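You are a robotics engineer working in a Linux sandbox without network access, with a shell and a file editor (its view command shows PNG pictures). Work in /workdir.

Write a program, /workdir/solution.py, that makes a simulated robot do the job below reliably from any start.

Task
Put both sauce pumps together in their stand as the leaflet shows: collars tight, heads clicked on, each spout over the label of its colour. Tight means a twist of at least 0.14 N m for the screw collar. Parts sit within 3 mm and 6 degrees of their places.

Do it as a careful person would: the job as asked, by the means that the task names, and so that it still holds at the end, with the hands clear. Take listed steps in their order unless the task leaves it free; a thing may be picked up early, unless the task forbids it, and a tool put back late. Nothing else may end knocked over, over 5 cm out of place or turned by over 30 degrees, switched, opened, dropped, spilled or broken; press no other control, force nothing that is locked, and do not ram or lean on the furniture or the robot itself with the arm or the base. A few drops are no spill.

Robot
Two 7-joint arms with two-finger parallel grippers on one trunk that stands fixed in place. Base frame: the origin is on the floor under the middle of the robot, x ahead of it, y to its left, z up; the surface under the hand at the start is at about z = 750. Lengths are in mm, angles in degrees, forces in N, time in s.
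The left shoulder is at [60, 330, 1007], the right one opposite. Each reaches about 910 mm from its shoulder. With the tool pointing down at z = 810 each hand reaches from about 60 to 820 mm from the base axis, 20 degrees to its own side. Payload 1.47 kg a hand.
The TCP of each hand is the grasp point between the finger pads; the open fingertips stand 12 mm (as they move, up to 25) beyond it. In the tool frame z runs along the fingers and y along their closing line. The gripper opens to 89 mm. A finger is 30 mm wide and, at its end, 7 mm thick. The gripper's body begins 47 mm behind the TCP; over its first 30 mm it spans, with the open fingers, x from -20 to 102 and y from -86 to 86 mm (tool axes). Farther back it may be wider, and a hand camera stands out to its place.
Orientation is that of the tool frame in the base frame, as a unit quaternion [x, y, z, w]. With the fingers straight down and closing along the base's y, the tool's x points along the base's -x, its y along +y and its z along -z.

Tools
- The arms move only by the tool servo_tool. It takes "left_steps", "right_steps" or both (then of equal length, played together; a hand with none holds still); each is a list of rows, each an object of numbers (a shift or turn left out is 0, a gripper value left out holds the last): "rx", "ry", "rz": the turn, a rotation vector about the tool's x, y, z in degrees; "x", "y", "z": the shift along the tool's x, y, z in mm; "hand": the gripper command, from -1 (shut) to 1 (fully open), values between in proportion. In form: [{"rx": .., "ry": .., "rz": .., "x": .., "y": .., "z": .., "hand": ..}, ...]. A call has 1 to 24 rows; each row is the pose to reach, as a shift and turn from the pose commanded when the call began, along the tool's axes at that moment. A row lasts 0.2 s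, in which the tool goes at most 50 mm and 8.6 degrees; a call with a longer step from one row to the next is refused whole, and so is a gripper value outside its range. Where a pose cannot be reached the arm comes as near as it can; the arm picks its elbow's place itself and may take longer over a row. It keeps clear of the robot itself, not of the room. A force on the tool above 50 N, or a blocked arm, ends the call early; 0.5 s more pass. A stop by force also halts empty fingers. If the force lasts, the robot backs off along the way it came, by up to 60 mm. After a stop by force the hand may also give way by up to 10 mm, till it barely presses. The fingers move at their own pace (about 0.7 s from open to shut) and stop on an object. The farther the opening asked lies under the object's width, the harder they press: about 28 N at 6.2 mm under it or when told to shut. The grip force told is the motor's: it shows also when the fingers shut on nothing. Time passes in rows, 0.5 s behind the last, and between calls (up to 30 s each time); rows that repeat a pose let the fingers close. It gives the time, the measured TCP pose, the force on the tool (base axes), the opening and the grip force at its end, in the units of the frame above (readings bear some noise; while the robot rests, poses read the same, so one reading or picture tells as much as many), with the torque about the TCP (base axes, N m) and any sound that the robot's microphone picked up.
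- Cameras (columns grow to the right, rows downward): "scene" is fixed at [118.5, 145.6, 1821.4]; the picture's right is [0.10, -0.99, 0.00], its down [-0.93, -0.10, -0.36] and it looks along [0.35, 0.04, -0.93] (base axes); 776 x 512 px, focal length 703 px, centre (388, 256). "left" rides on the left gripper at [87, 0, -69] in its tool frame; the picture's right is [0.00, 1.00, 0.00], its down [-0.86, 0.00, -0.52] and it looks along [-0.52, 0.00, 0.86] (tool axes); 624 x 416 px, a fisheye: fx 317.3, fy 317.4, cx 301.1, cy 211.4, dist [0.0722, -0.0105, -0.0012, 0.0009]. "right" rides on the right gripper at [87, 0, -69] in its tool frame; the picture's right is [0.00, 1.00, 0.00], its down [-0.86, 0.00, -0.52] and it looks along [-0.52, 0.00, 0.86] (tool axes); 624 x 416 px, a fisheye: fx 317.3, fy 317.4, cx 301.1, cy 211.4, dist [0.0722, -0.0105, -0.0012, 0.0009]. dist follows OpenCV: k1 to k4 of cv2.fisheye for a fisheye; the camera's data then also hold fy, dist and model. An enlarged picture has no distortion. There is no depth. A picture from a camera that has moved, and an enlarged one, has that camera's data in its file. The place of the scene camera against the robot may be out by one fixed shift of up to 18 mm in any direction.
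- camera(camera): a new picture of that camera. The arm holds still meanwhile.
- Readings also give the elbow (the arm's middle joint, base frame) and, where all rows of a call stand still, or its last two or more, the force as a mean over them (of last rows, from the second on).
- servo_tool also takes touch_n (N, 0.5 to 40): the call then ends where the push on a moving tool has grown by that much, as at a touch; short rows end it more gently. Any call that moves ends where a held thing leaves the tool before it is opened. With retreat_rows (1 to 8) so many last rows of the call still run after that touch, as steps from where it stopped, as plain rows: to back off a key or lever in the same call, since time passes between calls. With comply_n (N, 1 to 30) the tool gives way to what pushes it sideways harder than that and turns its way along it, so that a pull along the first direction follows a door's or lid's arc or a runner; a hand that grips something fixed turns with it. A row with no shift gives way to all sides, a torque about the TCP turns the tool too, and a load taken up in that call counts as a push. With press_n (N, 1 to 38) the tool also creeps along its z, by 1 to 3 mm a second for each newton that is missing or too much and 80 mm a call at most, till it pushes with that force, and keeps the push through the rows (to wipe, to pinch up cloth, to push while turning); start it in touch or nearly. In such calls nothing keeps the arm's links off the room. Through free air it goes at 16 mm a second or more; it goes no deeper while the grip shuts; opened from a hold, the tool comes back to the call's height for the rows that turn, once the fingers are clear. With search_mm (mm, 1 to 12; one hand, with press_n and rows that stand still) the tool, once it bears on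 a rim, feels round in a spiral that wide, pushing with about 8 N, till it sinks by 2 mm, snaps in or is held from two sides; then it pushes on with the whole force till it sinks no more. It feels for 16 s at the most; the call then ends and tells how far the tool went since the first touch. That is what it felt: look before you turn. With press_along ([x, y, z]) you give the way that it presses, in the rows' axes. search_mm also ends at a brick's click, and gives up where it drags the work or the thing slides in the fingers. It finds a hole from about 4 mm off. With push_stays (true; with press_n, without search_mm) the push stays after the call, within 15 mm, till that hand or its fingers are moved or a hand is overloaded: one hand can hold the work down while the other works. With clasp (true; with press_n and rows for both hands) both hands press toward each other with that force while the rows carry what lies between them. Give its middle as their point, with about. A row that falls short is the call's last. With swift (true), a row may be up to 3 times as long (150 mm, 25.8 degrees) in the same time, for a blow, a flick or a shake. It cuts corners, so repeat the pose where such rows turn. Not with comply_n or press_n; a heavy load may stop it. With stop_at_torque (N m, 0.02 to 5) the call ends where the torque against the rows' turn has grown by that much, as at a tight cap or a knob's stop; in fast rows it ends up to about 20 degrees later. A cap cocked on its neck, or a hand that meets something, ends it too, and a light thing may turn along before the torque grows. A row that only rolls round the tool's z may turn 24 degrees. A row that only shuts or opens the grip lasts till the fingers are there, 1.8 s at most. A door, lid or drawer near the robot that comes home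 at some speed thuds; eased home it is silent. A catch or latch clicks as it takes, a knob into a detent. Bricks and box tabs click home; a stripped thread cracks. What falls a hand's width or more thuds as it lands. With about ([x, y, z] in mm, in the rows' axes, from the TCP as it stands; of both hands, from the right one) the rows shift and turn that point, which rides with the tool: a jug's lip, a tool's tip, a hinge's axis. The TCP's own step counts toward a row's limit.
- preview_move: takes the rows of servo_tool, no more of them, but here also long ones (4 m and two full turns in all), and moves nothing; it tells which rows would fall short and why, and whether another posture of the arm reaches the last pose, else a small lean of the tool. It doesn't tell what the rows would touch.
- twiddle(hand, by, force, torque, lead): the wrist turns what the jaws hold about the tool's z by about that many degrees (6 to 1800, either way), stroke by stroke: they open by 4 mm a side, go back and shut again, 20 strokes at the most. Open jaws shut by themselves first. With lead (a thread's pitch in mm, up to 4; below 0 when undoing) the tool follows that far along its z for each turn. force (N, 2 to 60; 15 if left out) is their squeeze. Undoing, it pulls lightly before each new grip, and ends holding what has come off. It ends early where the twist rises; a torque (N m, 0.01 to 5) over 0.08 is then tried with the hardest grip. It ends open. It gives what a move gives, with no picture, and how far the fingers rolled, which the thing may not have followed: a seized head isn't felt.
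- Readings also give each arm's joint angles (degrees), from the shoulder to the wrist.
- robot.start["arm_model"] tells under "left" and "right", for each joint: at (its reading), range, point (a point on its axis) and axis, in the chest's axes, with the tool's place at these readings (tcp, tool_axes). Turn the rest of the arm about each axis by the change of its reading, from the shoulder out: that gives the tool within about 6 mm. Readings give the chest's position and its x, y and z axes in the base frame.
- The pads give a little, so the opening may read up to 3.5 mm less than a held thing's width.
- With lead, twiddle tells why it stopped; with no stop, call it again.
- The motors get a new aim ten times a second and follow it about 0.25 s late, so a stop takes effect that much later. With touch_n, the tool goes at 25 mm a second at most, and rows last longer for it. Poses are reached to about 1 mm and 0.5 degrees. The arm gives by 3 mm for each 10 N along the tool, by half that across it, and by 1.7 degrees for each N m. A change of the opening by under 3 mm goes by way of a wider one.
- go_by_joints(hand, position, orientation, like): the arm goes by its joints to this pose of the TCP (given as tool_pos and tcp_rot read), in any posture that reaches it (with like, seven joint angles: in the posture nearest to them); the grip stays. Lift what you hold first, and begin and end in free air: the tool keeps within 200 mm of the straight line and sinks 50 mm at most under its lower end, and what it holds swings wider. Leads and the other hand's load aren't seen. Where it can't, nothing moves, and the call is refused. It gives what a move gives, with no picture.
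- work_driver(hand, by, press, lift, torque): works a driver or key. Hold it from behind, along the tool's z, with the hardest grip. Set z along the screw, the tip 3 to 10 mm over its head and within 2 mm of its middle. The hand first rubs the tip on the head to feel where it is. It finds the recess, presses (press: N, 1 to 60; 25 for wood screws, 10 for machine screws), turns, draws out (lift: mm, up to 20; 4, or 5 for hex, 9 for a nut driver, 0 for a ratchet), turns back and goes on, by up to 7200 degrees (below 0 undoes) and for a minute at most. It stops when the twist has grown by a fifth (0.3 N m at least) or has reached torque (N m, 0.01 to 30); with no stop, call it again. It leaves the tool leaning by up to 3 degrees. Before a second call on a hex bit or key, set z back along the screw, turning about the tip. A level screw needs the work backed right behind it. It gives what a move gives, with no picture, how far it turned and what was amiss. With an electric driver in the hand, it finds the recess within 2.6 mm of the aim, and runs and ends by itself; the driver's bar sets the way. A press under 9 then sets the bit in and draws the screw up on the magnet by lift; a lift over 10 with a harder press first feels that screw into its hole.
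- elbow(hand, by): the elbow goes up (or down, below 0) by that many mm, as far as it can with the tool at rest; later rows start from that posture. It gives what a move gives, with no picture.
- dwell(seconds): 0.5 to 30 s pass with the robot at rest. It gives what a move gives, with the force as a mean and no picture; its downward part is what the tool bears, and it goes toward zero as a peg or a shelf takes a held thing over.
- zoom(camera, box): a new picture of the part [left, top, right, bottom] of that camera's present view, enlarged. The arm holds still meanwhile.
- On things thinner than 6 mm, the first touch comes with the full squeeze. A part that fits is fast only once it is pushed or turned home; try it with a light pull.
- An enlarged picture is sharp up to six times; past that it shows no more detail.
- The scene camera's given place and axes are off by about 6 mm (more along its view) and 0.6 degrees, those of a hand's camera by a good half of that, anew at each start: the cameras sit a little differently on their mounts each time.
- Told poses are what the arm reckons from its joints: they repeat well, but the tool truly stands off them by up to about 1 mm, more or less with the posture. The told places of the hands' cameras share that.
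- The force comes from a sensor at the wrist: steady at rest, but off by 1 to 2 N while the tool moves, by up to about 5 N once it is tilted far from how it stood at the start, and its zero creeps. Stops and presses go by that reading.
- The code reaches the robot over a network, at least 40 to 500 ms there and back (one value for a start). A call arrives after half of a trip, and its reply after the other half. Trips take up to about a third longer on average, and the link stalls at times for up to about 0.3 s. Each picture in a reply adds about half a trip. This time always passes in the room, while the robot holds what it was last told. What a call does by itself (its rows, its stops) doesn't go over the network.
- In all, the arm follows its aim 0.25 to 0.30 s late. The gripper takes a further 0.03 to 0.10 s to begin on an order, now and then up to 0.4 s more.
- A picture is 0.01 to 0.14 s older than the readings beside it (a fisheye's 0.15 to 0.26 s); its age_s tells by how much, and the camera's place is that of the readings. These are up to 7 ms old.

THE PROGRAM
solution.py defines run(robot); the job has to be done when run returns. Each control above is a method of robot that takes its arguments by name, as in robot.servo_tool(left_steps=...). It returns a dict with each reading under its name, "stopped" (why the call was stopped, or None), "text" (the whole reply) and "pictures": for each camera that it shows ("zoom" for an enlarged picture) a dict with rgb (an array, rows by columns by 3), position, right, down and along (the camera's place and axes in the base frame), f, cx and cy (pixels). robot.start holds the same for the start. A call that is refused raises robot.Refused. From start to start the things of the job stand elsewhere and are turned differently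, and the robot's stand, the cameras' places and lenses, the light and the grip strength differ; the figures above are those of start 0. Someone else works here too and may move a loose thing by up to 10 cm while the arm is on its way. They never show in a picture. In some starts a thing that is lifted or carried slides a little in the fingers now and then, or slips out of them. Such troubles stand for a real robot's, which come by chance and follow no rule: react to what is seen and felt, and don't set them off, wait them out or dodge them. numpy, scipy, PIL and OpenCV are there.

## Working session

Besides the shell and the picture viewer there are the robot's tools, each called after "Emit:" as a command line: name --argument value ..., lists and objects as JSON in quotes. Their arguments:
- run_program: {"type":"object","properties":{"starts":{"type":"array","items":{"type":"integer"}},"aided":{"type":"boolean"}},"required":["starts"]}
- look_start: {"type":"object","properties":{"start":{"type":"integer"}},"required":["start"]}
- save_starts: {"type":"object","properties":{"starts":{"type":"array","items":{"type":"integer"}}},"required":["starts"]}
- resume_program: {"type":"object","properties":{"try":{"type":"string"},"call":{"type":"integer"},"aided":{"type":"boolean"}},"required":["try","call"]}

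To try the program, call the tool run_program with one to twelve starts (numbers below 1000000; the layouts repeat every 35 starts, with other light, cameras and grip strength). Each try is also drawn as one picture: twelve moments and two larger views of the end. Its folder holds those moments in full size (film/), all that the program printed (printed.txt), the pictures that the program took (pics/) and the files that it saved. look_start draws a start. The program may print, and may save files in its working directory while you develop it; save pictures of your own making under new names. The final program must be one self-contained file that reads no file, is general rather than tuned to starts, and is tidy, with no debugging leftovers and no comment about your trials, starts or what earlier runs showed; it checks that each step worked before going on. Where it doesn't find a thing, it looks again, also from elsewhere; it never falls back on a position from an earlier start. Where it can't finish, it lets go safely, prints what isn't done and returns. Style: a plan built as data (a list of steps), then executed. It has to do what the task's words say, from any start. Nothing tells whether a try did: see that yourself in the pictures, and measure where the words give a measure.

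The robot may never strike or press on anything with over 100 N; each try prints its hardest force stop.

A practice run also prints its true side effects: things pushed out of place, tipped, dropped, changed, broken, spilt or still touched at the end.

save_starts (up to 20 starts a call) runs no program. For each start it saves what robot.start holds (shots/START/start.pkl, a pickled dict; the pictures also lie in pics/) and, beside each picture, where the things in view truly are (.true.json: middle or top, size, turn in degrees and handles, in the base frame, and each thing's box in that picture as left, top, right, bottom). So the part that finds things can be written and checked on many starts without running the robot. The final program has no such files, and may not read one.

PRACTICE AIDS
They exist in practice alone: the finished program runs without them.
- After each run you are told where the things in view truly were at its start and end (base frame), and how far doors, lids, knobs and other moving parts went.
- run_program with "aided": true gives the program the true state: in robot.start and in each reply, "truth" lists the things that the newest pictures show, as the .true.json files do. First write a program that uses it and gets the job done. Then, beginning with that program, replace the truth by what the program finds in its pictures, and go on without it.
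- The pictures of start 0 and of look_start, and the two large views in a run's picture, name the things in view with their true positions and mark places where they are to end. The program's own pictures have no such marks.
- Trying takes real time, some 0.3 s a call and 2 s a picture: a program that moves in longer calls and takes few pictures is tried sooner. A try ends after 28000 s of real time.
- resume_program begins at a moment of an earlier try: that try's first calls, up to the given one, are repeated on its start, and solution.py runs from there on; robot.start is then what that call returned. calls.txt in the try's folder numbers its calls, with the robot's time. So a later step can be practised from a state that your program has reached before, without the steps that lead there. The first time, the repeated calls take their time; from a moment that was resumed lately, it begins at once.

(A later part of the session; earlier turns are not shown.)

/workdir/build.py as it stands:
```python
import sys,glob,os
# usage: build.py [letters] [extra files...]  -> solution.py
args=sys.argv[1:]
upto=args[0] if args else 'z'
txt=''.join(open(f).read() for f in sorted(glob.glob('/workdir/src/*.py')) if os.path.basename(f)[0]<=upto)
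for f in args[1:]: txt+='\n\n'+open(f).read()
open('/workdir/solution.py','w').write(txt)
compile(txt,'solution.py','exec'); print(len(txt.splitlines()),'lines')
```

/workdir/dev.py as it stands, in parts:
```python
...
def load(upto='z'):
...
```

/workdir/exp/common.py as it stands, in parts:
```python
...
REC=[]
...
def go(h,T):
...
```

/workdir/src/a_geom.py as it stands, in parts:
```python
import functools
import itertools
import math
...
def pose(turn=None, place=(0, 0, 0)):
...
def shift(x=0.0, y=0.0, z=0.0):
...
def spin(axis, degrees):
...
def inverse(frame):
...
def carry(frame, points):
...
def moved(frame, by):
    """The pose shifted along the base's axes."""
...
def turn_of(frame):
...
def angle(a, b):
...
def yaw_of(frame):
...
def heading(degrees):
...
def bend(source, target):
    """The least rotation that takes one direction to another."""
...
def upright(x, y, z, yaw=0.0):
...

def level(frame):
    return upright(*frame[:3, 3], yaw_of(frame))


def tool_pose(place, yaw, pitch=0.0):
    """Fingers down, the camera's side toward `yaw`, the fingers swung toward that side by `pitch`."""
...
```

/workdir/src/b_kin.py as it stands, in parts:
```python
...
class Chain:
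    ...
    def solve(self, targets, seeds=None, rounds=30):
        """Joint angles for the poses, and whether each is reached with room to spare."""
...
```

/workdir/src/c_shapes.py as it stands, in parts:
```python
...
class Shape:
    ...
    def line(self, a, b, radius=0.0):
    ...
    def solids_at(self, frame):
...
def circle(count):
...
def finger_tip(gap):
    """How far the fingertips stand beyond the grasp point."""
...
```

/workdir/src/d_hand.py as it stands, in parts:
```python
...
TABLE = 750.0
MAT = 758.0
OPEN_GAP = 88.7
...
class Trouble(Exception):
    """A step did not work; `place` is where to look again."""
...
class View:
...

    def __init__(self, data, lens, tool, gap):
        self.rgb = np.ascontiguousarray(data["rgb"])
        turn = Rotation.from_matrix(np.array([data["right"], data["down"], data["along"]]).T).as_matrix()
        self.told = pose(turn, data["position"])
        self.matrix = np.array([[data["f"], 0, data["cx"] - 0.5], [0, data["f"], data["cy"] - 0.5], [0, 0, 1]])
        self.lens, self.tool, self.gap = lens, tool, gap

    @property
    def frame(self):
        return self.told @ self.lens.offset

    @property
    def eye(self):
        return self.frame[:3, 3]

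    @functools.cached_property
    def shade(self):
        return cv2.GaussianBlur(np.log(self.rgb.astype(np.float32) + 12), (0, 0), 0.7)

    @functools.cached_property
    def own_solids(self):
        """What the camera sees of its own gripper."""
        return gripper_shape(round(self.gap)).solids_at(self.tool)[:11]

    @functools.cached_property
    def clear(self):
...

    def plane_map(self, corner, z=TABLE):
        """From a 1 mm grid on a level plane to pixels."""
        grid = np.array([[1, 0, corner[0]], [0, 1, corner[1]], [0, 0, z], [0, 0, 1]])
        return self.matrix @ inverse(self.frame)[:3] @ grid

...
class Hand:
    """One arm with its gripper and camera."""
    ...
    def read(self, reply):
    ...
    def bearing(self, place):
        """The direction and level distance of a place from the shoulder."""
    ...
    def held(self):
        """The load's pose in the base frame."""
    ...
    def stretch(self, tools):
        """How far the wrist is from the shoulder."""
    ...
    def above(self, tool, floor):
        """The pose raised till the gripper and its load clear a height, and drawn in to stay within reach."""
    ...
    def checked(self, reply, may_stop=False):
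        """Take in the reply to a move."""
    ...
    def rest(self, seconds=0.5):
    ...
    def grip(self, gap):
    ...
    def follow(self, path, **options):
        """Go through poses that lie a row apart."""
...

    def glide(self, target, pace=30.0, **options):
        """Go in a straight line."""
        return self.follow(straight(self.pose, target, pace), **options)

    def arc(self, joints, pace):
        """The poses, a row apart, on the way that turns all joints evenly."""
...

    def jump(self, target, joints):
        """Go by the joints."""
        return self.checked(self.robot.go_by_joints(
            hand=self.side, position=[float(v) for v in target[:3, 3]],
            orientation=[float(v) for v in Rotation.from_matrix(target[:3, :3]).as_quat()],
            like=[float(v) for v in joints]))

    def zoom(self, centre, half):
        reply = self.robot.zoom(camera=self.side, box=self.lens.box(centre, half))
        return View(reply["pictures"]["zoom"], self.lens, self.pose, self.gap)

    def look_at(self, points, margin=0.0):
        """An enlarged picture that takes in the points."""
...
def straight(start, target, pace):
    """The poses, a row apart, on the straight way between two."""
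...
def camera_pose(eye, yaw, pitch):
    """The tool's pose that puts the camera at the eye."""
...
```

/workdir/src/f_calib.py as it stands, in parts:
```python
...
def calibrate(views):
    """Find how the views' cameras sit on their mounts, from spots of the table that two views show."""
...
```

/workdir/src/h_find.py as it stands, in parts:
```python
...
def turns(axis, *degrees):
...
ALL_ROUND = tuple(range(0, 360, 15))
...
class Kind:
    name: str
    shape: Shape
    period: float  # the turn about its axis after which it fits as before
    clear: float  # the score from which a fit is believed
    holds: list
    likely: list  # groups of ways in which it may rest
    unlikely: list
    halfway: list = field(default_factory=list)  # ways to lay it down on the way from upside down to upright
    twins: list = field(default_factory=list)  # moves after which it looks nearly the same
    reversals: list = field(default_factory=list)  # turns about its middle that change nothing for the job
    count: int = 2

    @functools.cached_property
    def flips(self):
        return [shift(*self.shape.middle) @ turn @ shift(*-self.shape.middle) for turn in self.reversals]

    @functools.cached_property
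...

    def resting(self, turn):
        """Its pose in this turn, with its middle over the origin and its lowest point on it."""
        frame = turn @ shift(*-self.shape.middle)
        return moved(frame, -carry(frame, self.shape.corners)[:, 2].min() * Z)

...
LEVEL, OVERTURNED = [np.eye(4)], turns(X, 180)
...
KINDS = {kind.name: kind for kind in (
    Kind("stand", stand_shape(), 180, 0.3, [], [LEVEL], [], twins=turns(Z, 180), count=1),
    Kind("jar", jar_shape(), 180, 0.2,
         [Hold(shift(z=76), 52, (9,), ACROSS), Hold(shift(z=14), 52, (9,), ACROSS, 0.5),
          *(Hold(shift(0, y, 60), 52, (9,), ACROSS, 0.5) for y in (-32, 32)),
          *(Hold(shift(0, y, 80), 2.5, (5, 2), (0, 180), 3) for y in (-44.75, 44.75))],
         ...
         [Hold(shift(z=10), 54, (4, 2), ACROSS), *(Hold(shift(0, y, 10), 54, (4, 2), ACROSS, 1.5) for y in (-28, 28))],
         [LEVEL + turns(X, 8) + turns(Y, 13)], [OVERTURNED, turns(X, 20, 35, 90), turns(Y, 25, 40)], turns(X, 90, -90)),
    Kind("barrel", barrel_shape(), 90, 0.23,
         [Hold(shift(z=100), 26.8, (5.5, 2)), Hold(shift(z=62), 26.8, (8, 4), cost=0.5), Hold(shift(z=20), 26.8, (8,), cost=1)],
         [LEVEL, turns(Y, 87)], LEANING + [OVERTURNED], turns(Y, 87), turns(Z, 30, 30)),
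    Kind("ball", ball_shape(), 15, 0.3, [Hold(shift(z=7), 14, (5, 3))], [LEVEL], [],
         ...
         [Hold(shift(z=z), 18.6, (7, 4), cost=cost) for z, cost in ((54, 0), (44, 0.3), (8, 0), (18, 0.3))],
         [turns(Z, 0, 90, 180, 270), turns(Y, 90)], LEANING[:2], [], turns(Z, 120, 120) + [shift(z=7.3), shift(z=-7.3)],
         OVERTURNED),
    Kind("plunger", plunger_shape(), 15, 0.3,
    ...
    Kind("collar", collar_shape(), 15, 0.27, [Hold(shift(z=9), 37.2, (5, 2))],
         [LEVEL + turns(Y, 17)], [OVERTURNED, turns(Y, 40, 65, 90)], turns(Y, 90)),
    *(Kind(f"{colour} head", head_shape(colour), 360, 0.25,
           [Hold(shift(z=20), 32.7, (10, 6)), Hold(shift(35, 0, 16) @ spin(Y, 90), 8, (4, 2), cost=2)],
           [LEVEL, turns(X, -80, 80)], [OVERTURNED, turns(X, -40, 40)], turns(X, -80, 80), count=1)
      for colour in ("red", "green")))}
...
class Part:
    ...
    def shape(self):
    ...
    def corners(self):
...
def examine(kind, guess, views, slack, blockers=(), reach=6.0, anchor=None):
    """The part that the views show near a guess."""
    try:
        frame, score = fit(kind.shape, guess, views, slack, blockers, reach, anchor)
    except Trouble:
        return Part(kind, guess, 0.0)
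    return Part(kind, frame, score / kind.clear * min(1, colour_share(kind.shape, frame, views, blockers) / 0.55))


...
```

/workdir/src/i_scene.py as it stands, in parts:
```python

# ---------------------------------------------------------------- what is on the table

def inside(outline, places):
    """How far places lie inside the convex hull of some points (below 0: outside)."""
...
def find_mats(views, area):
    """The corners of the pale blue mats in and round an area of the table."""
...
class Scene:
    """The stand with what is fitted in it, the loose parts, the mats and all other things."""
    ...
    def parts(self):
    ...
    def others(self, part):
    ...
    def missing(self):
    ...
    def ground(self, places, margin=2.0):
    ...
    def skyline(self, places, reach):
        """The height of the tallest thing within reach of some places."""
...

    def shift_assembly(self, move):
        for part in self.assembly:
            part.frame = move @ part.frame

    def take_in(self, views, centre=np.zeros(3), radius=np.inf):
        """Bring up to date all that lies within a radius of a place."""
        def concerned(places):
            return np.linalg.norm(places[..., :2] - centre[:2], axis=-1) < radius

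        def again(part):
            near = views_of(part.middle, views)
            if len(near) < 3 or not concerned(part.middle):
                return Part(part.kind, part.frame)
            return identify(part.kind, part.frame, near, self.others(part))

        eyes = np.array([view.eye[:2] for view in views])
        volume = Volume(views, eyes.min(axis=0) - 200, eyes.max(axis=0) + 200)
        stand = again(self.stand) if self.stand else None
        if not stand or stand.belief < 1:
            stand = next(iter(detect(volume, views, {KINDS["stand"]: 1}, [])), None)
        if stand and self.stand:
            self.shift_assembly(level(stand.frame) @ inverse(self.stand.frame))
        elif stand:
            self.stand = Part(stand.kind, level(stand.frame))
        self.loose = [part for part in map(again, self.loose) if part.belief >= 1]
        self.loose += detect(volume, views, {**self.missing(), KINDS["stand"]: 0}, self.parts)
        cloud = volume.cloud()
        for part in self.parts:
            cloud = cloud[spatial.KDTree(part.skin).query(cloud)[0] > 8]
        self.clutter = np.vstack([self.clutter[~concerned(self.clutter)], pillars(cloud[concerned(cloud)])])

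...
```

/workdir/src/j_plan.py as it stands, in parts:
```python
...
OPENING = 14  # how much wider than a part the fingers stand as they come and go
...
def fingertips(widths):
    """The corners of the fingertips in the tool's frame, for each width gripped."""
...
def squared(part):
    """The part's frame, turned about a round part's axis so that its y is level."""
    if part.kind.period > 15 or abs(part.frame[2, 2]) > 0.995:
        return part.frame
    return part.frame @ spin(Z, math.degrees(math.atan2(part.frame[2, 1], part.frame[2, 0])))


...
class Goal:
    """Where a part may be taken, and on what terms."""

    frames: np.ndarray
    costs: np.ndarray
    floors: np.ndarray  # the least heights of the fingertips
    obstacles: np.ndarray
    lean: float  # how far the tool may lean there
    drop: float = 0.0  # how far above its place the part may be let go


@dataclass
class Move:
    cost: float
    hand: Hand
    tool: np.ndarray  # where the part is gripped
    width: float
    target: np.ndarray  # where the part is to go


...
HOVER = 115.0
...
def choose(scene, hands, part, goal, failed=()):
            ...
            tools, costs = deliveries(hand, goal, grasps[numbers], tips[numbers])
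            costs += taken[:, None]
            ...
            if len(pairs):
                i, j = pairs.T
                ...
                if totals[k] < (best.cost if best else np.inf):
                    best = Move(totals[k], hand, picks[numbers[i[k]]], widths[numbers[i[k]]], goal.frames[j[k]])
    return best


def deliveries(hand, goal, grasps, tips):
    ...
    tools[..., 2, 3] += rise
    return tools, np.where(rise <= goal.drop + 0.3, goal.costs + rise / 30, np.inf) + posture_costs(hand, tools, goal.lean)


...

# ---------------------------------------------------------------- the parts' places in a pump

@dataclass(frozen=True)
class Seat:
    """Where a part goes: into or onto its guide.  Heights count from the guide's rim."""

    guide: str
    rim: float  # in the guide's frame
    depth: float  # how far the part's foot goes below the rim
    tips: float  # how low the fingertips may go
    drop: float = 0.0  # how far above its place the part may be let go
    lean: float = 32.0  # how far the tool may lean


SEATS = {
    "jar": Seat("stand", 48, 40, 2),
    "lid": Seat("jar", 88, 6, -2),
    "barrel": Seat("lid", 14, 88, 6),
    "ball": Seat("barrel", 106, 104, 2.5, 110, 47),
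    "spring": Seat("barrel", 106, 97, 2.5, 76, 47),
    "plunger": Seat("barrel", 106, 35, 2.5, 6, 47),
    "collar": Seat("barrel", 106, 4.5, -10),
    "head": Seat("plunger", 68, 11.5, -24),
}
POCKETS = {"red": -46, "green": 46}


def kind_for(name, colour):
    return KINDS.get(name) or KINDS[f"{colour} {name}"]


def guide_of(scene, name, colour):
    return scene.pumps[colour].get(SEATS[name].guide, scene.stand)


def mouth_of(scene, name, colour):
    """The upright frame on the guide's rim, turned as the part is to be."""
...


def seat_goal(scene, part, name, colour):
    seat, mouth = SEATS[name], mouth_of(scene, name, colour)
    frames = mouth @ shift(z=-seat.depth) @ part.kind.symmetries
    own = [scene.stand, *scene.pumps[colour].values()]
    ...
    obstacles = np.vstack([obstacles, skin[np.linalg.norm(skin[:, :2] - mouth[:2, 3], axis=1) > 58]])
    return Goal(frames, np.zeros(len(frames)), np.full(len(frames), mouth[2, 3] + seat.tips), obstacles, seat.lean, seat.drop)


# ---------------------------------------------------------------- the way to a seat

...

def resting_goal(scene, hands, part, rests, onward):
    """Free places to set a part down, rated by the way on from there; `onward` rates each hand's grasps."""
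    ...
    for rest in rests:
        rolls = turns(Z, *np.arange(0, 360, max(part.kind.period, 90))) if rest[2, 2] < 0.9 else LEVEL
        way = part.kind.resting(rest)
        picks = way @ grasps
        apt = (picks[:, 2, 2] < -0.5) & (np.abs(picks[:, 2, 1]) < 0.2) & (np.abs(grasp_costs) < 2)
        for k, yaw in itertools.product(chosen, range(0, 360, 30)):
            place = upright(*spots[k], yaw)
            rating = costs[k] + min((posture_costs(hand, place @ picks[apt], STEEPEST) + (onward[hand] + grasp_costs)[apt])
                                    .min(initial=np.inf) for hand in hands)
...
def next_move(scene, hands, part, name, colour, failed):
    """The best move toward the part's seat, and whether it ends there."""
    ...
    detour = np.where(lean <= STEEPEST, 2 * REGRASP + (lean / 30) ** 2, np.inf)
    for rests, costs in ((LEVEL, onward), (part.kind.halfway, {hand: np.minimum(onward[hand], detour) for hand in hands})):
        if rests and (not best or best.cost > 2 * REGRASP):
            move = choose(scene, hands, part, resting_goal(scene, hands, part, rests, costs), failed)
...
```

View /workdir/runs/016_start21/pics/000_scene.png

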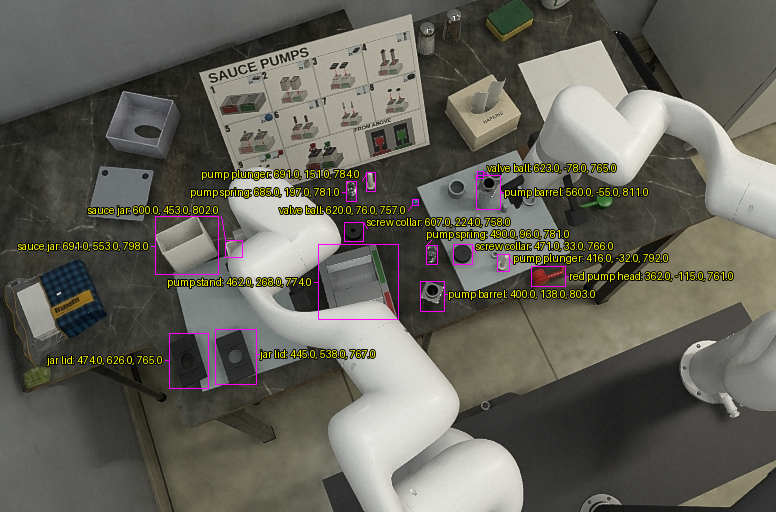

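```bash
cd /workdir && python3 - <<'E'
p='/workdir/src/a_geom.py'; s=open(p).read()
s=s.replace('''def level(frame):
    return upright(*frame[:3, 3], yaw_of(frame))
''','''def aligned(frame, axis=Z):
    """The pose, tipped about its origin till its z lies along the axis."""
    return pose((bend(frame[:3, 2], axis) @ frame)[:3, :3], frame[:3, 3])
''')
open(p,'w').write(s)

p='/workdir/src/d_hand.py'; s=open(p).read()
s=s.replace('''    def zoom(self, centre, half):
        reply''','''    def zoom(self, centre, half):
        self.rest()
        reply''')
s=s.replace('''    def glide(self, target, pace=30.0, **options):
        """Go in a straight line."""
''','''    def miss(self, target):
        """How far the tool is from a pose, a degree counting as a millimetre."""
        step = inverse(self.pose) @ target
        return np.linalg.norm([*step[:3, 3], *turn_of(step)])

    def glide(self, target, pace=30.0, **options):
        """Go in a straight line."""
''')
s=s.replace('''    def plane_map(''','''    def behind(self, part):
        """This view, with a part that its hand holds in the way."""
        view = copy.copy(self)
        view.own_solids = np.vstack([self.own_solids, part.shape.solids_at(self.tool @ part.frame)])
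        return view

    def plane_map(''')
open(p,'w').write(s)
p='/workdir/src/a_geom.py'; s=open(p).read()
s=s.replace("import functools\n","import copy\nimport functools\n",1)
open(p,'w').write(s)

p='/workdir/src/h_find.py'; s=open(p).read()
s=s.replace('''    twins: list = field''','''    tipped: list = field(default_factory=list)  # ways to set it down from which it falls upright
    twins: list = field''')
s=s.replace('''    def resting(self, turn):''','''    @property
    def round(self):
        return self.period <= 15

    def displacement(self, old, new):
        """The least move that takes the part from one pose to another."""
        if not self.round:
            return new @ inverse(old)
        return shift(*carry(new, self.shape.middle)) @ bend(old[:3, 2], new[:3, 2]) @ shift(*-carry(old, self.shape.middle))

    def resting(self, turn):''')
s=s.replace('''[OVERTURNED, turns(X, 20, 35, 90), turns(Y, 25, 40)], turns(X, 90, -90)),''','''[OVERTURNED, turns(X, 20, 35, 90), turns(Y, 25, 40)], turns(X, 90, -90),
         turns(X, -35, 35)),''')
s=s.replace('''LEANING + [OVERTURNED], turns(Y, 87), turns(Z, 30, 30)),''','''LEANING + [OVERTURNED], turns(Y, 87), twins=turns(Z, 30, 30)),''')
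s=s.replace('''LEANING[:2], [], turns(Z, 120, 120) + [shift(z=7.3), shift(z=-7.3)],
         OVERTURNED),''','''LEANING[:2], turns(Y, 90),
         twins=turns(Z, 120, 120) + [shift(z=7.3), shift(z=-7.3)], reversals=OVERTURNED),''')
s=s.replace('''turns(Y, 40, 65, 90)], turns(Y, 90)),''','''turns(Y, 40, 65, 90)], turns(Y, 90), turns(Y, 35)),''')
s=s.replace('''           [LEVEL, turns(X, -80, 80)], [OVERTURNED, turns(X, -40, 40)], turns(X, -80, 80), count=1)''','''           [LEVEL, turns(X, -83, 83)], [OVERTURNED, turns(X, -40, 40)], turns(X, -83, 83), turns(X, -25, -12, 12, 25), count=1)''')
s=s.replace('''    try:
        frame, score = fit(''','''    if kind.name == "ball":
        slack = (*slack[:3], 1e-3, 1e-3, 1e-3)
    try:
        frame, score = fit(''')
open(p,'w').write(s)

p='/workdir/src/i_scene.py'; s=open(p).read()
s=s.replace('''        if stand and self.stand:
            self.shift_assembly(level(stand.frame) @ inverse(self.stand.frame))
        elif stand:
            self.stand = Part(stand.kind, level(stand.frame))
''','''        if stand:
            self.place_stand(stand.frame)
''')
s=s.replace('''    def shift_assembly(self, move):
        for part in self.assembly:
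            part.frame = move @ part.frame
''','''    def place_stand(self, frame):
        """Put the stand there, with all that is in it."""
        if angle(frame[:3, 2], Z) < 1.5:
            frame = upright(*frame[:2, 3], TABLE if frame[2, 3] < (TABLE + MAT) / 2 else MAT, yaw_of(frame))
        for part in self.fitted:
            part.frame = frame @ inverse(self.stand.frame) @ part.frame
        self.stand = Part(KINDS["stand"], frame)

    def guide(self, name, colour):
        return self.pumps[colour].get(SEATS[name].guide, self.stand)

    def mouth(self, name, colour):
        """The frame on the rim that a part goes into, turned as the part is to be."""
        guide = self.guide(name, colour)
        mouth = guide.frame @ shift(POCKETS[colour] if guide is self.stand else 0, 0, SEATS[name].rim)
        if name == "head":
            return pose((self.stand.frame @ spin(Z, -90))[:3, :3], mouth[:3, 3])
        return aligned(mouth, self.stand.frame[:3, 2])

    def seat(self, name, colour):
        return self.mouth(name, colour) @ shift(z=-SEATS[name].depth)

    def adopt(self, name, colour):
        """Take a loose part that sits in this seat as fitted, if there is one."""
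        seat = self.seat(name, colour)
        for part in (part for part in self.loose if part.kind is kind_for(name, colour)):
            offset = min(inverse(seat) @ part.frame @ part.kind.symmetries, key=lambda o: np.linalg.norm(turn_of(o)))
            errors = *(carry(offset, part.shape.middle) - part.shape.middle), *turn_of(offset)
            if (np.abs(errors) <= SEATS[name].tolerance).all():
                part.frame = moved(part.frame, -errors[2] * seat[:3, 2])
                self.loose.remove(part)
                self.pumps[colour][name] = part
                return True
        return False
''')
a=s.index("# ---------------------------------------------------------------- what is on the table")
s=s[:a]+'''# ---------------------------------------------------------------- the parts' places in a pump

@dataclass(frozen=True)
class Seat:
    """Where a part goes: into or onto its guide.  Heights count from the guide's rim."""

    guide: str
    rim: float  # in the guide's frame
    depth: float  # how far the part's foot goes below the rim
    tips: float  # how low the fingertips may go
    tolerance: tuple = (3, 3, 2.5, 3, 3, 4)  # of the seated part's place and turn
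    drop: float = 0.0  # how far above its place the part may be let go
    lean: float = 32.0  # how far the tool may lean
    lever: float = 60.0  # how far from the part's axis the fingers may be


SEATS = {
    "jar": Seat("stand", 48, 40, 2),
    "lid": Seat("jar", 88, 6, -2),
    "barrel": Seat("lid", 14, 88, 6),
    "ball": Seat("barrel", 106, 104, 2.5, (6, 6, 9, 90, 90, 90), drop=110, lean=47),
    "spring": Seat("barrel", 106, 97, 2.5, (4, 4, 9, 6, 6, 90), drop=76, lean=47),
    "plunger": Seat("barrel", 106, 35, 2.5, (5, 5, 4, 9, 9, 90), drop=6, lean=47),
    "collar": Seat("barrel", 106, 4.5, -10, (2, 2, 3, 5, 5, 90)),
    "head": Seat("plunger", 68, 11.5, -24, (3, 3, 3, 5, 5, 20), lever=20),
}
POCKETS = {"red": -46, "green": 46}


def kind_for(name, colour):
    return KINDS.get(name) or KINDS[f"{colour} {name}"]


'''+s[a:]
open(p,'w').write(s)

p='/workdir/src/j_plan.py'; s=open(p).read()
a=s.index("# ---------------------------------------------------------------- the parts' places"); b=s.index("def seat_goal"); c=s.index("# ---------------------------------------------------------------- the way to a seat"); d=s.index("def resting_goal")
s=s[:a]+s[c:d]+s[b:c]+s[d:]
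s=s.replace("mouth_of(scene, name, colour)","scene.mouth(name, colour)").replace("frames = mouth @ shift(z=-seat.depth) @ part","frames = scene.seat(name, colour) @ part")
s=s.replace("    return Goal(frames, np.zeros(len(frames)), np.full(len(frames), mouth[2, 3] + seat.tips), obstacles, seat.lean, seat.drop)",
"    floors = np.full(len(frames), mouth[2, 3] + seat.tips)\n    return Goal(frames, np.zeros(len(frames)), floors, obstacles, seat.lean, seat.drop, seat.lever)")
s=s.replace('''    drop: float = 0.0  # how far above its place the part may be let go


@dataclass
class Move''','''    drop: float = 0.0
    lever: float = np.inf


@dataclass
class Move''').replace('''    lean: float  # how far the tool may lean there
''','''    lean: float
''').replace('''    hand: Hand
    tool:''','''    hand: Hand
    part: Part
    tool:''').replace("Move(totals[k], hand, picks","Move(totals[k], hand, part, picks")
s=s.replace('''    return tools, np.where(rise <= goal.drop + 0.3, goal.costs''','''    lever = np.linalg.norm(np.einsum("nij,nj->ni", grasps[:, :2, :3], tips.mean(axis=1)) + grasps[:, :2, 3], axis=1)
    allowed = (rise <= goal.drop + 0.3) & (lever[:, None] <= goal.lever)
    return tools, np.where(allowed, goal.costs''')
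s=s.replace("if part.kind.period > 15 or","if not part.kind.round or")
s=s.replace('''        rolls = turns(Z, *np.arange(0, 360, max(part.kind.period, 90))) if rest[2, 2] < 0.9 else LEVEL
        way = part.kind.resting(rest)
        picks = way @ grasps
''','''        rolls = turns(Z, *np.arange(0, 360, max(part.kind.period, 90))) if rest[2, 2] < 0.999 else LEVEL
        way, tipping = part.kind.resting(rest), angle(rest[:3, 2], Z) * (rest[2, 2] > 0.7)
        picks = (aligned(way) if tipping else way) @ grasps
''').replace("rating = costs[k] + min(","rating = costs[k] + tipping / 8 + min(")
s=s.replace('''    for rests, costs in ((LEVEL, onward), (part.kind.halfway, {hand: np.minimum(onward[hand], detour) for hand in hands})):
''','''    roundabout = {hand: np.minimum(onward[hand], detour) for hand in hands}
    for rests, costs in ((LEVEL, onward), (part.kind.tipped, onward), (part.kind.halfway, roundabout)):
''')
s=s.replace("(np.abs(grasp_costs) < 2)","(grasp_costs < 4)")
open(p,'w').write(s)
E
cat > src/k_skills.py <<'E'


# ---------------------------------------------------------------- moving about and looking

class Worker:
    """The robot with what it knows of the scene."""

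    def __init__(self, robot):
        self.robot, self.scene = robot, Scene()
        self.hands = [Hand(robot, "left"), Hand(robot, "right")]
        self.chance = np.random.default_rng(1)

    def travel(self, hand, target):
        """Bring the tool to a pose over the top of everything, with the other arm out of the way."""
        for other in self.hands:
            if other is not hand and not other.parked:
                self.park(other)
        self.cross(hand, target)

    def cross(self, hand, target):
        hand.parked = False
        joints = hand.chain.solve(target)[0][0]
        floor = self.scene.skyline(hand.arc(joints, 30)[:, :3, 3], 130) + (25 if hand.load else 60)
        start, end = hand.above(hand.pose, floor), hand.above(target, floor)
        if hand.miss(start) > 3:
            hand.glide(start)
        joints = hand.chain.solve(end, joints)[0][0]
        if hand.load or not hand.jump(end, joints):
            hand.follow([hand.above(tool, floor) for tool in hand.arc(joints, 30)])
        if hand.miss(target) > 3:
            hand.glide(target)
        if hand.miss(target) > 15:
            raise Trouble(f"the {hand.side} arm fell short of its aim")

    def park(self, hand):
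        side = 55 * hand.outward
        self.cross(hand, tool_pose(hand.chain.shoulder + 330 * heading(side) + 110 * Z, side - 90 * hand.outward))
        hand.parked = True

    def viewpoint(self, hand, eye, ways):
        """The first of some ways to put the camera at the eye that the arm reaches well, or None."""
        tools = np.array([camera_pose(eye, hand.bearing(eye)[0] + turn, pitch) for turn, pitch in ways])
        reached = hand.chain.solve(tools)[1]
        reached &= [hand.bearing(carry(tool, -330 * Z))[1] > 230 for tool in tools]
        return tools[reached.argmax()] if reached.any() else None

    def view_from(self, eyes):
        """Wide pictures downward from near these places."""
        views, nearest = [], [min(self.hands, key=lambda hand: hand.bearing(eye)[1]) for eye in eyes]
        for hand in sorted(self.hands, key=lambda hand: hand.parked):
            waiting = [eye for eye, other in zip(eyes, nearest) if other is hand]
            while waiting:
                eye = waiting.pop(np.linalg.norm(np.array(waiting) - hand.pose[:3, 3], axis=1).argmin())
                side = 1 if len(views) // 2 % 2 else -1
                ways = [(side * turn, pitch) for turn, pitch in ((60, 25), (90, 20), (120, 15), (40, 25), (20, 30), (0, 40))]
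                tools = (self.viewpoint(hand, eye - back * heading(hand.bearing(eye)[0]), ways) for back in (0, 50, 100))
                tool = next((tool for tool in tools if tool is not None), None)
                if tool is not None:
                    self.travel(hand, hand.above(tool, self.scene.skyline(tool[None, :3, 3], 130) + 30))
                    if hand.gap > 5:
                        hand.grip(0)
                    views.append(hand.zoom((0, -0.2), 0.8))
        return views

    def survey(self):
        """Look over the whole table: first near the robot, then round the parts found, then beyond them."""
        grid = np.array([(320 + 165 * i, 190 * (j + i % 2 / 2), 0) for i in range(-2, 5) for j in range(-5, 7)])
        grid += self.chance.uniform(-22, 22, grid.shape) * (1, 1, 0)
        distance = np.min([np.linalg.norm((grid - hand.chain.shoulder)[:, :2], axis=1) for hand in self.hands], axis=0)
        scene, views, unseen = self.scene, [], (distance > 240) & (distance < 900)
        for margin, height in ((None, 1130), (100, 1130), (230, 1190)):
            if margin and len(scene.parts) > 2:
                wanted = inside(np.vstack([part.corners for part in scene.parts]), grid) > -margin
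            else:
                wanted = (grid[:, 0] > 250) & (distance < 470 + (margin or 0)) & (np.abs(grid[:, 1] - 50) < 600)
            views += self.view_from(grid[wanted & unseen] + height * Z)
            unseen &= ~wanted
            if not scene.fitted:
                calibrate(views)
                scene.stand = None
            scene.loose = []
            scene.take_in(views)
            if margin and not scene.missing():
                break
        if not scene.stand:
            raise Trouble("the stand was not found")
        if scene.area is None:
            scene.area = np.vstack([part.corners[:, :2] for part in scene.parts])
            scene.mats = find_mats(views, scene.area)

    def look_round(self, place):
        """Look again at all that lies near a place."""
        first = self.chance.uniform(0, 72)
        eyes = [place * (1, 1, 0) + 115 * heading(first + 72 * k) + 1090 * Z for k in range(5)]
        views = self.view_from(eyes)
        if len(views) > 2:
            self.scene.take_in(views, place, 190)

    def refit(self, part, views, slack, anchor=None, blockers=None):
        """The part as the views show it: near where it is thought to be, or else farther off."""
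        blockers = self.scene.others(part) if blockers is None else blockers
        near = examine(part.kind, part.frame, views, slack, blockers, 4, anchor)
        rivals = [examine(part.kind, part.frame, views, 2.5 * np.array(slack), blockers, 10, anchor)]
        if part.kind.name == "spring":
            rivals += [examine(part.kind, near.frame @ twin, views, slack, blockers, 4, anchor) for twin in turns(Z, -120, 120)]
        return max([near] + rivals, key=lambda seen: seen.belief * (1.1 if seen is near else 1))

    def track(self, part, views):
        """Correct a loose part's pose; gives the move by which it was out."""
        seen = self.refit(part, views, (1.5, 1.5, 1.5, 2, 2, 2))
        if seen.belief < SURE:
            raise Trouble(f"the {part.kind.name} is not where it was thought to be", part.middle)
        move, part.frame = part.kind.displacement(part.frame, seen.frame), seen.frame
        return move

    def track_load(self, hand, view):
        """Correct the load's pose in the fingers."""
        anchor = hand.pose @ shift(z=finger_tip(hand.gap) - 6)
        seen = self.refit(Part(hand.load.kind, hand.held), [view], (1.5, 0.4, 1.2, 1, 3, 2), anchor, ())
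        if seen.belief < SURE:
            raise Trouble(f"the {seen.kind.name} does not lie in the fingers as it should")
        hand.load.frame = inverse(hand.pose) @ seen.frame

    def track_fitted(self, part, views):
        """Correct the pose of the stand or of a part in it; the rest goes along if it is far out."""
        tilt = 2.5 if part.kind.name == "plunger" else 0.3
        anchor = aligned(part.frame) @ shift(z=6 if tilt > 1 else part.shape.corners[:, 2].max())
        seen = self.refit(part, views, (1.5, 1.5, 0.4, tilt, tilt, 1), anchor)
        if seen.belief < SURE:
            raise Trouble(f"the {part.kind.name} is not where it was thought to be", self.scene.stand.middle)
        move = part.kind.displacement(part.frame, seen.frame)
        foot = carry(move, part.frame[:3, 3]) - part.frame[:3, 3]
        if np.linalg.norm(foot[:2]) > 2.5 and part is not self.scene.stand:
            self.scene.place_stand(moved(self.scene.stand.frame, foot * (1, 1, 0)))
        part.frame = seen.frame


SURE = 0.6  # the belief at which a part is taken to be where it was expected


# ---------------------------------------------------------------- handling the parts

TOUCH = 4.0
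FEELING = [(0, 0, 0), (1.2, 0, 0), (-1.2, 0, 0), (0, 1.1, 2), (0, -1.1, -2), (2.4, 0, -3), (-2.4, 0, 3)]


def tool_for(hand, frame):
    """The tool's pose that brings the load to a pose."""
    nominal = frame @ hand.grasp
    return hand.load.kind.displacement(nominal @ hand.load.frame, frame) @ nominal


def lowest_tip(hand, tool):
    return carry(tool, fingertips([hand.width])[0])[:, 2].min()


class Fitter(Worker):
    """The robot's skills with the pumps' parts."""

    def __init__(self, robot):
        super().__init__(robot)
        self.failed = []  # grasps that did not work

    def close_in(self, hand, part, tool, width, locate):
        """Come in round a part with open fingers, looking on the way; gives the corrected grasp."""
        views = []
        self.travel(hand, hand.above(tool @ shift(z=-HOVER), TABLE + 125))
        hand.grip(width + OPENING + 8)
        for back in (HOVER, 40):
            aim = hand.above(tool @ shift(z=-back), TABLE)
            if views and hand.glide(aim, 10, touch_n=TOUCH)["stopped"]:
                raise Trouble(f"something is in the way of the {part.kind.name}", part.middle)
            views.append(hand.look_at(part.corners, 12))
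            tool = locate(part, views) @ tool
        return tool

    def pick(self, move):
        hand, part = move.hand, move.part
        grasp = inverse(squared(part)) @ move.tool
        self.failed.append(move.tool)
        tool = self.close_in(hand, part, move.tool, move.width, self.track)
        soles = carry(tool, fingertips([move.width])[0])
        tool = moved(tool, np.clip(1.2 - (soles[:, 2] - self.scene.ground(soles)).min(), 0, 2) * Z)
        hand.grip(move.width + OPENING)
        hand.follow(straight(hand.pose, tool @ shift(z=-30), 5) + straight(tool @ shift(z=-30), tool, 4), touch_n=TOUCH)
        if hand.miss(tool) > 4:
            raise Trouble(f"the fingers did not get round the {part.kind.name}", part.middle)
        hand.grip(0)
        if not -4.5 < hand.gap - move.width < 3.5:
            raise Trouble(f"the fingers did not close well on the {part.kind.name}", part.middle)
        self.scene.loose.remove(part)
        self.failed.pop()
        centred = shift(y=-(inverse(hand.pose) @ tool)[1, 3]) @ inverse(hand.pose) @ part.frame
        hand.load, hand.grasp, hand.width, hand.origin = Part(part.kind, centred), grasp, move.width, squared(part)
        hand.glide(moved(hand.pose, 25 * Z), 8)

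    def let_go(self, hand, back=70):
        """Open the fingers and draw back; gives the part, where it was let go."""
        part, hand.load = Part(hand.load.kind, hand.held), None
        self.scene.loose.append(part)
        hand.grip(hand.width + OPENING)
        hand.glide(hand.above(hand.pose @ shift(z=-back), TABLE), 15)
        return part

    def set_down(self, hand, frame, look=True):
        """Set the load down on the table."""
        self.travel(hand, tool_for(hand, moved(frame, 25 * Z)))
        if look:
            self.track_load(hand, hand.look_at(carry(hand.held, hand.load.shape.corners), 10))
        hand.glide(tool_for(hand, moved(frame, 8 * Z)), 5, touch_n=TOUCH)
        hand.glide(tool_for(hand, moved(frame, -6 * Z)), 1.5, touch_n=3)
        part = self.let_go(hand)
        if 3 < part.tilt < 45:
            part.frame = shift(*frame[:2, 3], self.scene.ground(frame[None, :3, 3])[0]) @ aligned(pose(frame[:3, :3]))
        return part

    def insert(self, hand, name, colour, target):
        """Take the load to its seat and let it go there."""
        scene, seat = self.scene, SEATS[name]
        variant = inverse(scene.seat(name, colour)) @ target
        stem = scene.pumps[colour]["plunger"] if name == "collar" else None
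        guides, entry = [scene.guide(name, colour)] + [stem] * bool(stem), -33 if stem else 0

        def tool_at(depth, trial=(0, 0, 0)):
            mouth = scene.mouth(name, colour)
            aside = trial[0] * np.cross(hand.pose[:3, 1], -Z) + trial[1] * hand.pose[:3, 1]
            if stem:
                aside += (carry(stem.frame, 68 * Z) - mouth[:3, 3]) * np.clip((-depth - 4) / 10, 0, 1)
            return tool_for(hand, moved(mouth @ shift(z=-depth) @ spin(Z, trial[2]) @ variant, aside * (1, 1, 0)))

        def depth_now():
            return -(inverse(scene.mouth(name, colour)) @ hand.held @ inverse(variant))[2, 3]

        views = []
        self.travel(hand, hand.above(tool_at(entry - 30), scene.skyline(target[None, :3, 3], 120) + 20))
        for depth in (None, entry - 9):
            if depth and hand.glide(tool_at(depth), 10, touch_n=TOUCH)["stopped"]:
                raise Trouble(f"something is in the way of the {name}", scene.stand.middle)
            rim = carry(scene.mouth(name, colour), hand.load.shape.corners * (1, 1, 0))
            view = hand.look_at(np.vstack([carry(hand.held, hand.load.shape.corners), rim]), 14)
            views.append(view.behind(hand.load))
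            self.track_load(hand, view)
            for guide in guides:
                self.track_fitted(guide, views)
        room = lowest_tip(hand, tool_at(0)) - scene.mouth(name, colour)[2, 3] - seat.tips
        if room < seat.depth - seat.drop - 5:
            raise Trouble(f"the {name} sits too deep in the fingers")
        last = room if seat.drop and room < seat.depth + 3 else seat.depth + 3
        enough = 3 if name == "head" else min(last, seat.depth) - 3
        start = min(entry, last) - 4
        for trial in FEELING:
            hand.glide(tool_at(start, trial), 5)
            depths = [start]
            while depths[-1] < last:
                slow = depths[-1] < entry + 8 or depths[-1] > last - 12 or stem
                depths.append(min(last, depths[-1] + (2 if slow else 5)))
            hand.follow([tool_at(depth, trial) for depth in depths], touch_n=TOUCH)
            if depth_now() >= enough:
                break
            start = max(depth_now() - 3, entry - 4)
        if depth_now() < min(enough, 20):
            raise Trouble(f"the {name} did not go in")
        if name == "head":
            self.click(hand)
        return self.let_go(hand)

    def click(self, hand):
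        """Press the head in the fingers down on its stem."""
        reply = hand.glide(moved(hand.pose, -26 * self.scene.stand.frame[:3, 2]), 1.5, touch_n=18)
        self.clicked = any(sound in reply["text"] for sound in ("snap", "click"))
        hand.glide(moved(hand.pose, 2 * Z))

    def peek(self, name, colour):
        """Look straight down a barrel for the part at its foot; gives the part, or None."""
        seat = self.scene.seat(name, colour)
        eye = carry(self.scene.mouth(name, colour), 165 * Z)
        for hand in sorted(self.hands, key=lambda hand: hand.parked):
            tool = self.viewpoint(hand, eye, [(60, 20), (-60, 20), (100, 15), (-100, 15), (30, 25), (0, 25), (0, 35)])
            if tool is not None:
                self.travel(hand, tool)
                view = hand.look_at(carry(self.scene.mouth(name, colour), 20 * circle(8)))
                return view

    def fit_part(self, name, colour):
        """Find a part and put it in its seat, taking it anew on the way where that is needed."""
        scene, kind = self.scene, kind_for(name, colour)
        for _ in range(MOST_GRASPS):
            if name in scene.pumps[colour] or scene.adopt(name, colour):
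                return
            if not any(part.kind is kind for part in scene.loose):
                self.survey()
            options = [next_move(scene, self.hands, part, name, colour, self.failed)
                       for part in scene.loose if part.kind is kind]
            options = [option for option in options if option[0]]
            if not options:
                raise Trouble(f"no {kind.name} was found that can be taken")
            move, final = min(options, key=lambda option: option[0].cost)
            self.pick(move)
            if not final:
                part = self.set_down(move.hand, move.target)
                self.track(part, [move.hand.look_at(part.corners, 15)])
                continue
            part = self.insert(move.hand, name, colour, move.target)
            if SEATS[name].drop:
                part.frame = move.target
            if SEATS[name].drop > 50:
                self.peek(name, colour)
                part.frame = scene.seat(name, colour)
            else:
                self.track(part, [move.hand.look_at(part.corners, 10)])
        raise Trouble(f"the {name} would not stay in its seat")

    def tighten(self, colour):
        """Screw a collar down till it is tight."""
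        scene, collar = self.scene, self.scene.pumps[colour]["collar"]
        centre = aligned(collar.frame, scene.stand.frame[:3, 2])
        tools = np.array([centre @ tool_pose((0, 0, 4 + finger_tip(37)), yaw) for yaw in ALL_ROUND])
        options = []
        for hand in self.hands:
            joints, reached = hand.chain.solve(tools)
            options += [(hand.stretch(tool) / 10 + abs(q[6]), hand, tool) for q, tool in zip(joints[reached], tools[reached])]
        if not options:
            raise Trouble("the collar is out of reach")
        _, hand, tool = min(options, key=lambda option: option[0])
        tool = self.close_in(hand, collar, tool, 37, self.track)
        tool = aligned(tool, -scene.stand.frame[:3, 2])
        hand.glide(tool, 5, touch_n=TOUCH)
        hand.glide(tool)
        rolled = 0.0
        for _ in range(4):
            reply = hand.checked(self.robot.twiddle(hand=hand.side, by=720, force=20, torque=0.25, lead=2), True)
            rolled += reply["fingers rolled"]
            if reply["stopped"]:
                break
        hand.glide(hand.above(hand.pose @ shift(z=-70), TABLE), 15)
        collar.frame = scene.seat("collar", colour) @ shift(z=-7.5)
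        self.track(collar, [hand.look_at(collar.corners, 10)])


MOST_GRASPS = 6
E
cat > src/l_main.py <<'E'


# ---------------------------------------------------------------- the plan

@dataclass(frozen=True)
class Step:
    words: str
    skill: object
    arguments: tuple = ()


def make_plan():
    """The leaflet's steps in their order, each done for both pumps."""
    plan = [Step("find the stand and the parts", Fitter.survey)]
    for name, colour in itertools.product(SEATS, POCKETS):
        plan.append(Step(f"fit the {name} of the {colour} pump", Fitter.fit_part, (name, colour)))
        if name == "collar":
            plan.append(Step(f"tighten the collar of the {colour} pump", Fitter.tighten, (colour,)))
    return plan


ATTEMPTS = 6


def free_hands(fitter):
    """Put back what is held, and draw the open fingers away."""
    for hand in (hand for hand in fitter.hands if not hand.parked):
        if hand.load:
            fitter.set_down(hand, hand.origin, look=False)
        else:
            hand.grip(min(OPEN_GAP, hand.gap + OPENING))
            hand.glide(hand.above(hand.pose @ shift(z=-50), TABLE), 15)


def carry_out(fitter, step):
    """Do a step, looking again after each trouble; tells whether it is done."""
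    places, troubled = [], False
    for _ in range(ATTEMPTS):
        try:
            if troubled:
                free_hands(fitter)
            while places:
                fitter.look_round(places.pop())
            step.skill(fitter, *step.arguments)
            return True
        except (Trouble, fitter.robot.Refused) as trouble:
            print(f"While trying to {step.words}: {trouble}.")
            troubled = True
            if getattr(trouble, "place", None) is not None:
                places.append(trouble.place)
    return False


def run(robot):
    fitter, plan = Fitter(robot), make_plan()
    while plan and carry_out(fitter, plan[0]):
        plan.pop(0)
    if plan:
        free_hands(fitter)
    for hand in fitter.hands:
        fitter.park(hand)
    print("Not done: " + "; ".join(step.words for step in plan) if plan else "Both pumps are put together.")
E
python3 - <<'E'
p='/workdir/src/d_hand.py'; s=open(p).read()
a=s.index("    def jump("); b=s.index("    def zoom(")
s=s[:a]+'''    def jump(self, target, joints):
        """Go by the joints; tells whether the robot found a way."""
        try:
            self.checked(self.robot.go_by_joints(
                hand=self.side, position=[float(v) for v in target[:3, 3]],
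                orientation=[float(v) for v in Rotation.from_matrix(target[:3, :3]).as_quat()],
                like=[float(v) for v in joints]))
        except self.robot.Refused:
            return False
        return True

'''+s[b:]
open(p,'w').write(s)
E
python3 build.py l
```

```text
1943 lines
```

```bash
cd /workdir && wc -l src/* && df -h /workdir | tail -1 && cat > exp/devlog.py <<'E'
# ======================= development logging (not part of the final program)
import pickle, time, traceback
np.set_printoptions(precision=1, suppress=True, linewidth=220)
LOG=open('log.txt','w'); REC=dict(views=[],fits=[],scenes=[],states=[],truth=[]); ST=dict(clock=0,calls=0,depth=0,truth=[])
NAMES={'pump stand':'stand','sauce jar':'jar','jar lid':'lid','pump barrel':'barrel','valve ball':'ball','pump spring':'spring','pump plunger':'plunger','screw collar':'collar','red pump head':'red head','green pump head':'green head'}
def log(*a): print(f"{ST['clock']:6.0f} #{ST['calls']:<4d}"+'  '*ST['depth'],*a,file=LOG,flush=True)
class Spy:
    def __init__(s,r): s._r=r; s.start=r.start; s.Refused=r.Refused
    def __getattr__(s,name):
        def call(**k):
            try: rep=getattr(s._r,name)(**k)
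            except s.Refused as e:
                ST['calls']+=1; log('REFUSED',name,str(e)[:200]); raise
            ST['calls']+=1; ST['clock']=rep.get('clock',ST['clock'])
            if rep.get('truth') and name in('zoom','camera'): ST['truth']=rep['truth']
            extra=[l[:150] for l in rep['text'].split('\n') if l and not l.startswith(('left_','right_','chest','left joints','right joints','clock','pictures','truth'))]
            if name not in('zoom','dwell') and (extra or 'touch_n' in k):
                side=k.get('hand') or ('left' if 'left_steps' in k else 'right')
                log('.',name,np.array(rep[side+'_tool_pos']),'F',np.array(rep[side+'_contact_force']),'gap',rep[side+'_finger_gap'],extra)
            return rep
        return call
def pack(p): return (p.kind.name,p.frame.copy(),p.belief)
def pack_scene(S): return dict(parts=[pack(p) for p in S.parts],stand=S.stand and pack(S.stand),loose=[pack(p) for p in S.loose],pumps={c:{n:pack(p) for n,p in d.items()} for c,d in S.pumps.items()},clutter=S.clutter.astype('f4'),mats=S.mats,area=S.area)
def vs_truth(p):
    c=[t for t in ST['truth'] if NAMES.get(t['name'])==p.kind.name]
    if not c: return ''
    t=min(c,key=lambda t:np.linalg.norm(p.middle-t['centre']))
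    return f"err {p.middle-t['centre']} truetilt {t['tilt']}"
def hook(cls,name,before=None,after=None):
    f=getattr(cls,name)
    def g(*a,**k):
        if before:
            m=before(*a,**k)
            if m is not None: log(name,m)
        ST['depth']+=bool(before)
        try: r=f(*a,**k)
        finally: ST['depth']-=bool(before)
        if after: after(r,*a,**k)
        return r
    setattr(cls,name,g)
def _zoom(v,h,*a):
    v.index=len(REC['views']); REC['views'].append(dict(side=h.side,told=v.told,matrix=v.matrix,tool=v.tool,gap=v.gap,call=ST['calls'],load=h.load and pack(h.load),truth=ST['truth'],wide=a[1]==0.8))
hook(Hand,'zoom',after=_zoom)
def _refit(r,w,part,views,slack,anchor=None,blockers=None):
    d=part.kind.displacement(part.frame,r.frame)
    REC['fits'].append(dict(guess=pack(part),result=pack(r),views=[v.index for v in views],slack=slack,anchor=anchor,held=blockers==(),blockers=[pack(p) for p in (w.scene.others(part) if blockers is None else blockers)],behind=[len(v.own_solids)>11 for v in views]))
    log(f"fit{len(REC['fits'])-1} v{views[-1].index} {'held ' if blockers==() else ''}{part.kind.name} b={r.belief:.2f} d={r.middle-part.middle} r={turn_of(d)} tilt {r.tilt:.1f}",vs_truth(r))
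hook(Worker,'refit',after=_refit)
def _took(r,S,views,*a):
    REC['scenes'].append(dict(pack_scene(S),views=[v.index for v in views],args=a))
    log(f"scene{len(REC['scenes'])-1} {len(views)} views:",' '.join(f"{p.kind.name[:3] if 'head' not in p.kind.name else p.kind.name[0]+'h'}:{p.belief:.1f}"+(f"(t{p.tilt:.0f})" if p.tilt>3 else '') for p in S.loose),'missing',{k.name:n for k,n in S.missing().items()})
hook(Scene,'take_in',after=_took)
hook(Worker,'look_round',before=lambda w,p:p)
hook(Fitter,'pick',before=lambda w,m:f"{m.part.kind.name} {m.part.middle} t{m.part.tilt:.0f} cost {m.cost:.1f} {m.hand.side} tilt {angle(m.tool[:3,2],-Z):.0f} yaw {yaw_of(m.tool):.0f} tip {carry(inverse(squared(m.part))@m.tool,[0,0,finger_tip(m.width)])} w{m.width}",after=lambda r,w,m:log('  gap',m.hand.gap,'sq',m.hand.squeeze))
hook(Fitter,'insert',before=lambda w,h,n,c,t:f"{n} {c} {t[:3,3]}")
hook(Fitter,'set_down',before=lambda w,h,f,**k:f"{f[:3,3]} tilt {angle(f[:3,2],Z):.0f}")
hook(Fitter,'let_go',before=lambda w,h,*a:f"foot {h.held[:3,3]}")
hook(Fitter,'peek',before=lambda w,n,c:n)
_carry_out=carry_out
def carry_out(f,step):
    REC['offsets']={h.side:h.lens.offset for h in f.hands}
    REC['states'].append(dict(call=ST['calls'],step=step.words,scene=pack_scene(f.scene),parked=[h.parked for h in f.hands]))
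    log('==',step.words); return _carry_out(f,step)
_print=print
def print(*a,**k):
    if 'file' not in k: log('!!',*a)
    _print(*a,**k)
_run=run
def run(robot):
    t0=time.time()
    try: _run(Spy(robot))
    except BaseException: log(traceback.format_exc()); raise
    finally:
        REC['lens']={s:{k:v for k,v in robot.start['pictures'][s].items()} for s in('left','right')}
        pickle.dump(REC,open('rec.pkl','wb')); _print('sim',ST['clock'],'real',round(time.time()-t0),'calls',ST['calls'],'views',len(REC['views']))
E
python3 build.py l exp/devlog.py; grep -c "^def \|^class " src/j_plan.py; grep "^def \|^class " src/j_plan.py
```

```text
   98 src/a_geom.py
   75 src/b_kin.py
  207 src/c_shapes.py
  235 src/d_hand.py
  147 src/e_fit.py
   67 src/f_calib.py
  108 src/g_volume.py
  185 src/h_find.py
  184 src/i_scene.py
  235 src/j_plan.py
  340 src/k_skills.py
   62 src/l_main.py
 1943 total
/dev/vda        252G  2.0G   80G   3% /
2020 lines
14
class Room:
def grasps_of(kind):
def fingertips(widths):
def squared(part):
class Goal:
class Move:
def posture_costs(hand, tools, lean):
def access_costs(scene, hand, tools, widths, obstacles, back):
def choose(scene, hands, part, goal, failed=()):
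def deliveries(hand, goal, grasps, tips):
def best_deliveries(hand, goal, grasps, tips):
def seat_goal(scene, part, name, colour):
def resting_goal(scene, hands, part, rests, onward):
def next_move(scene, hands, part, name, colour, failed):
```

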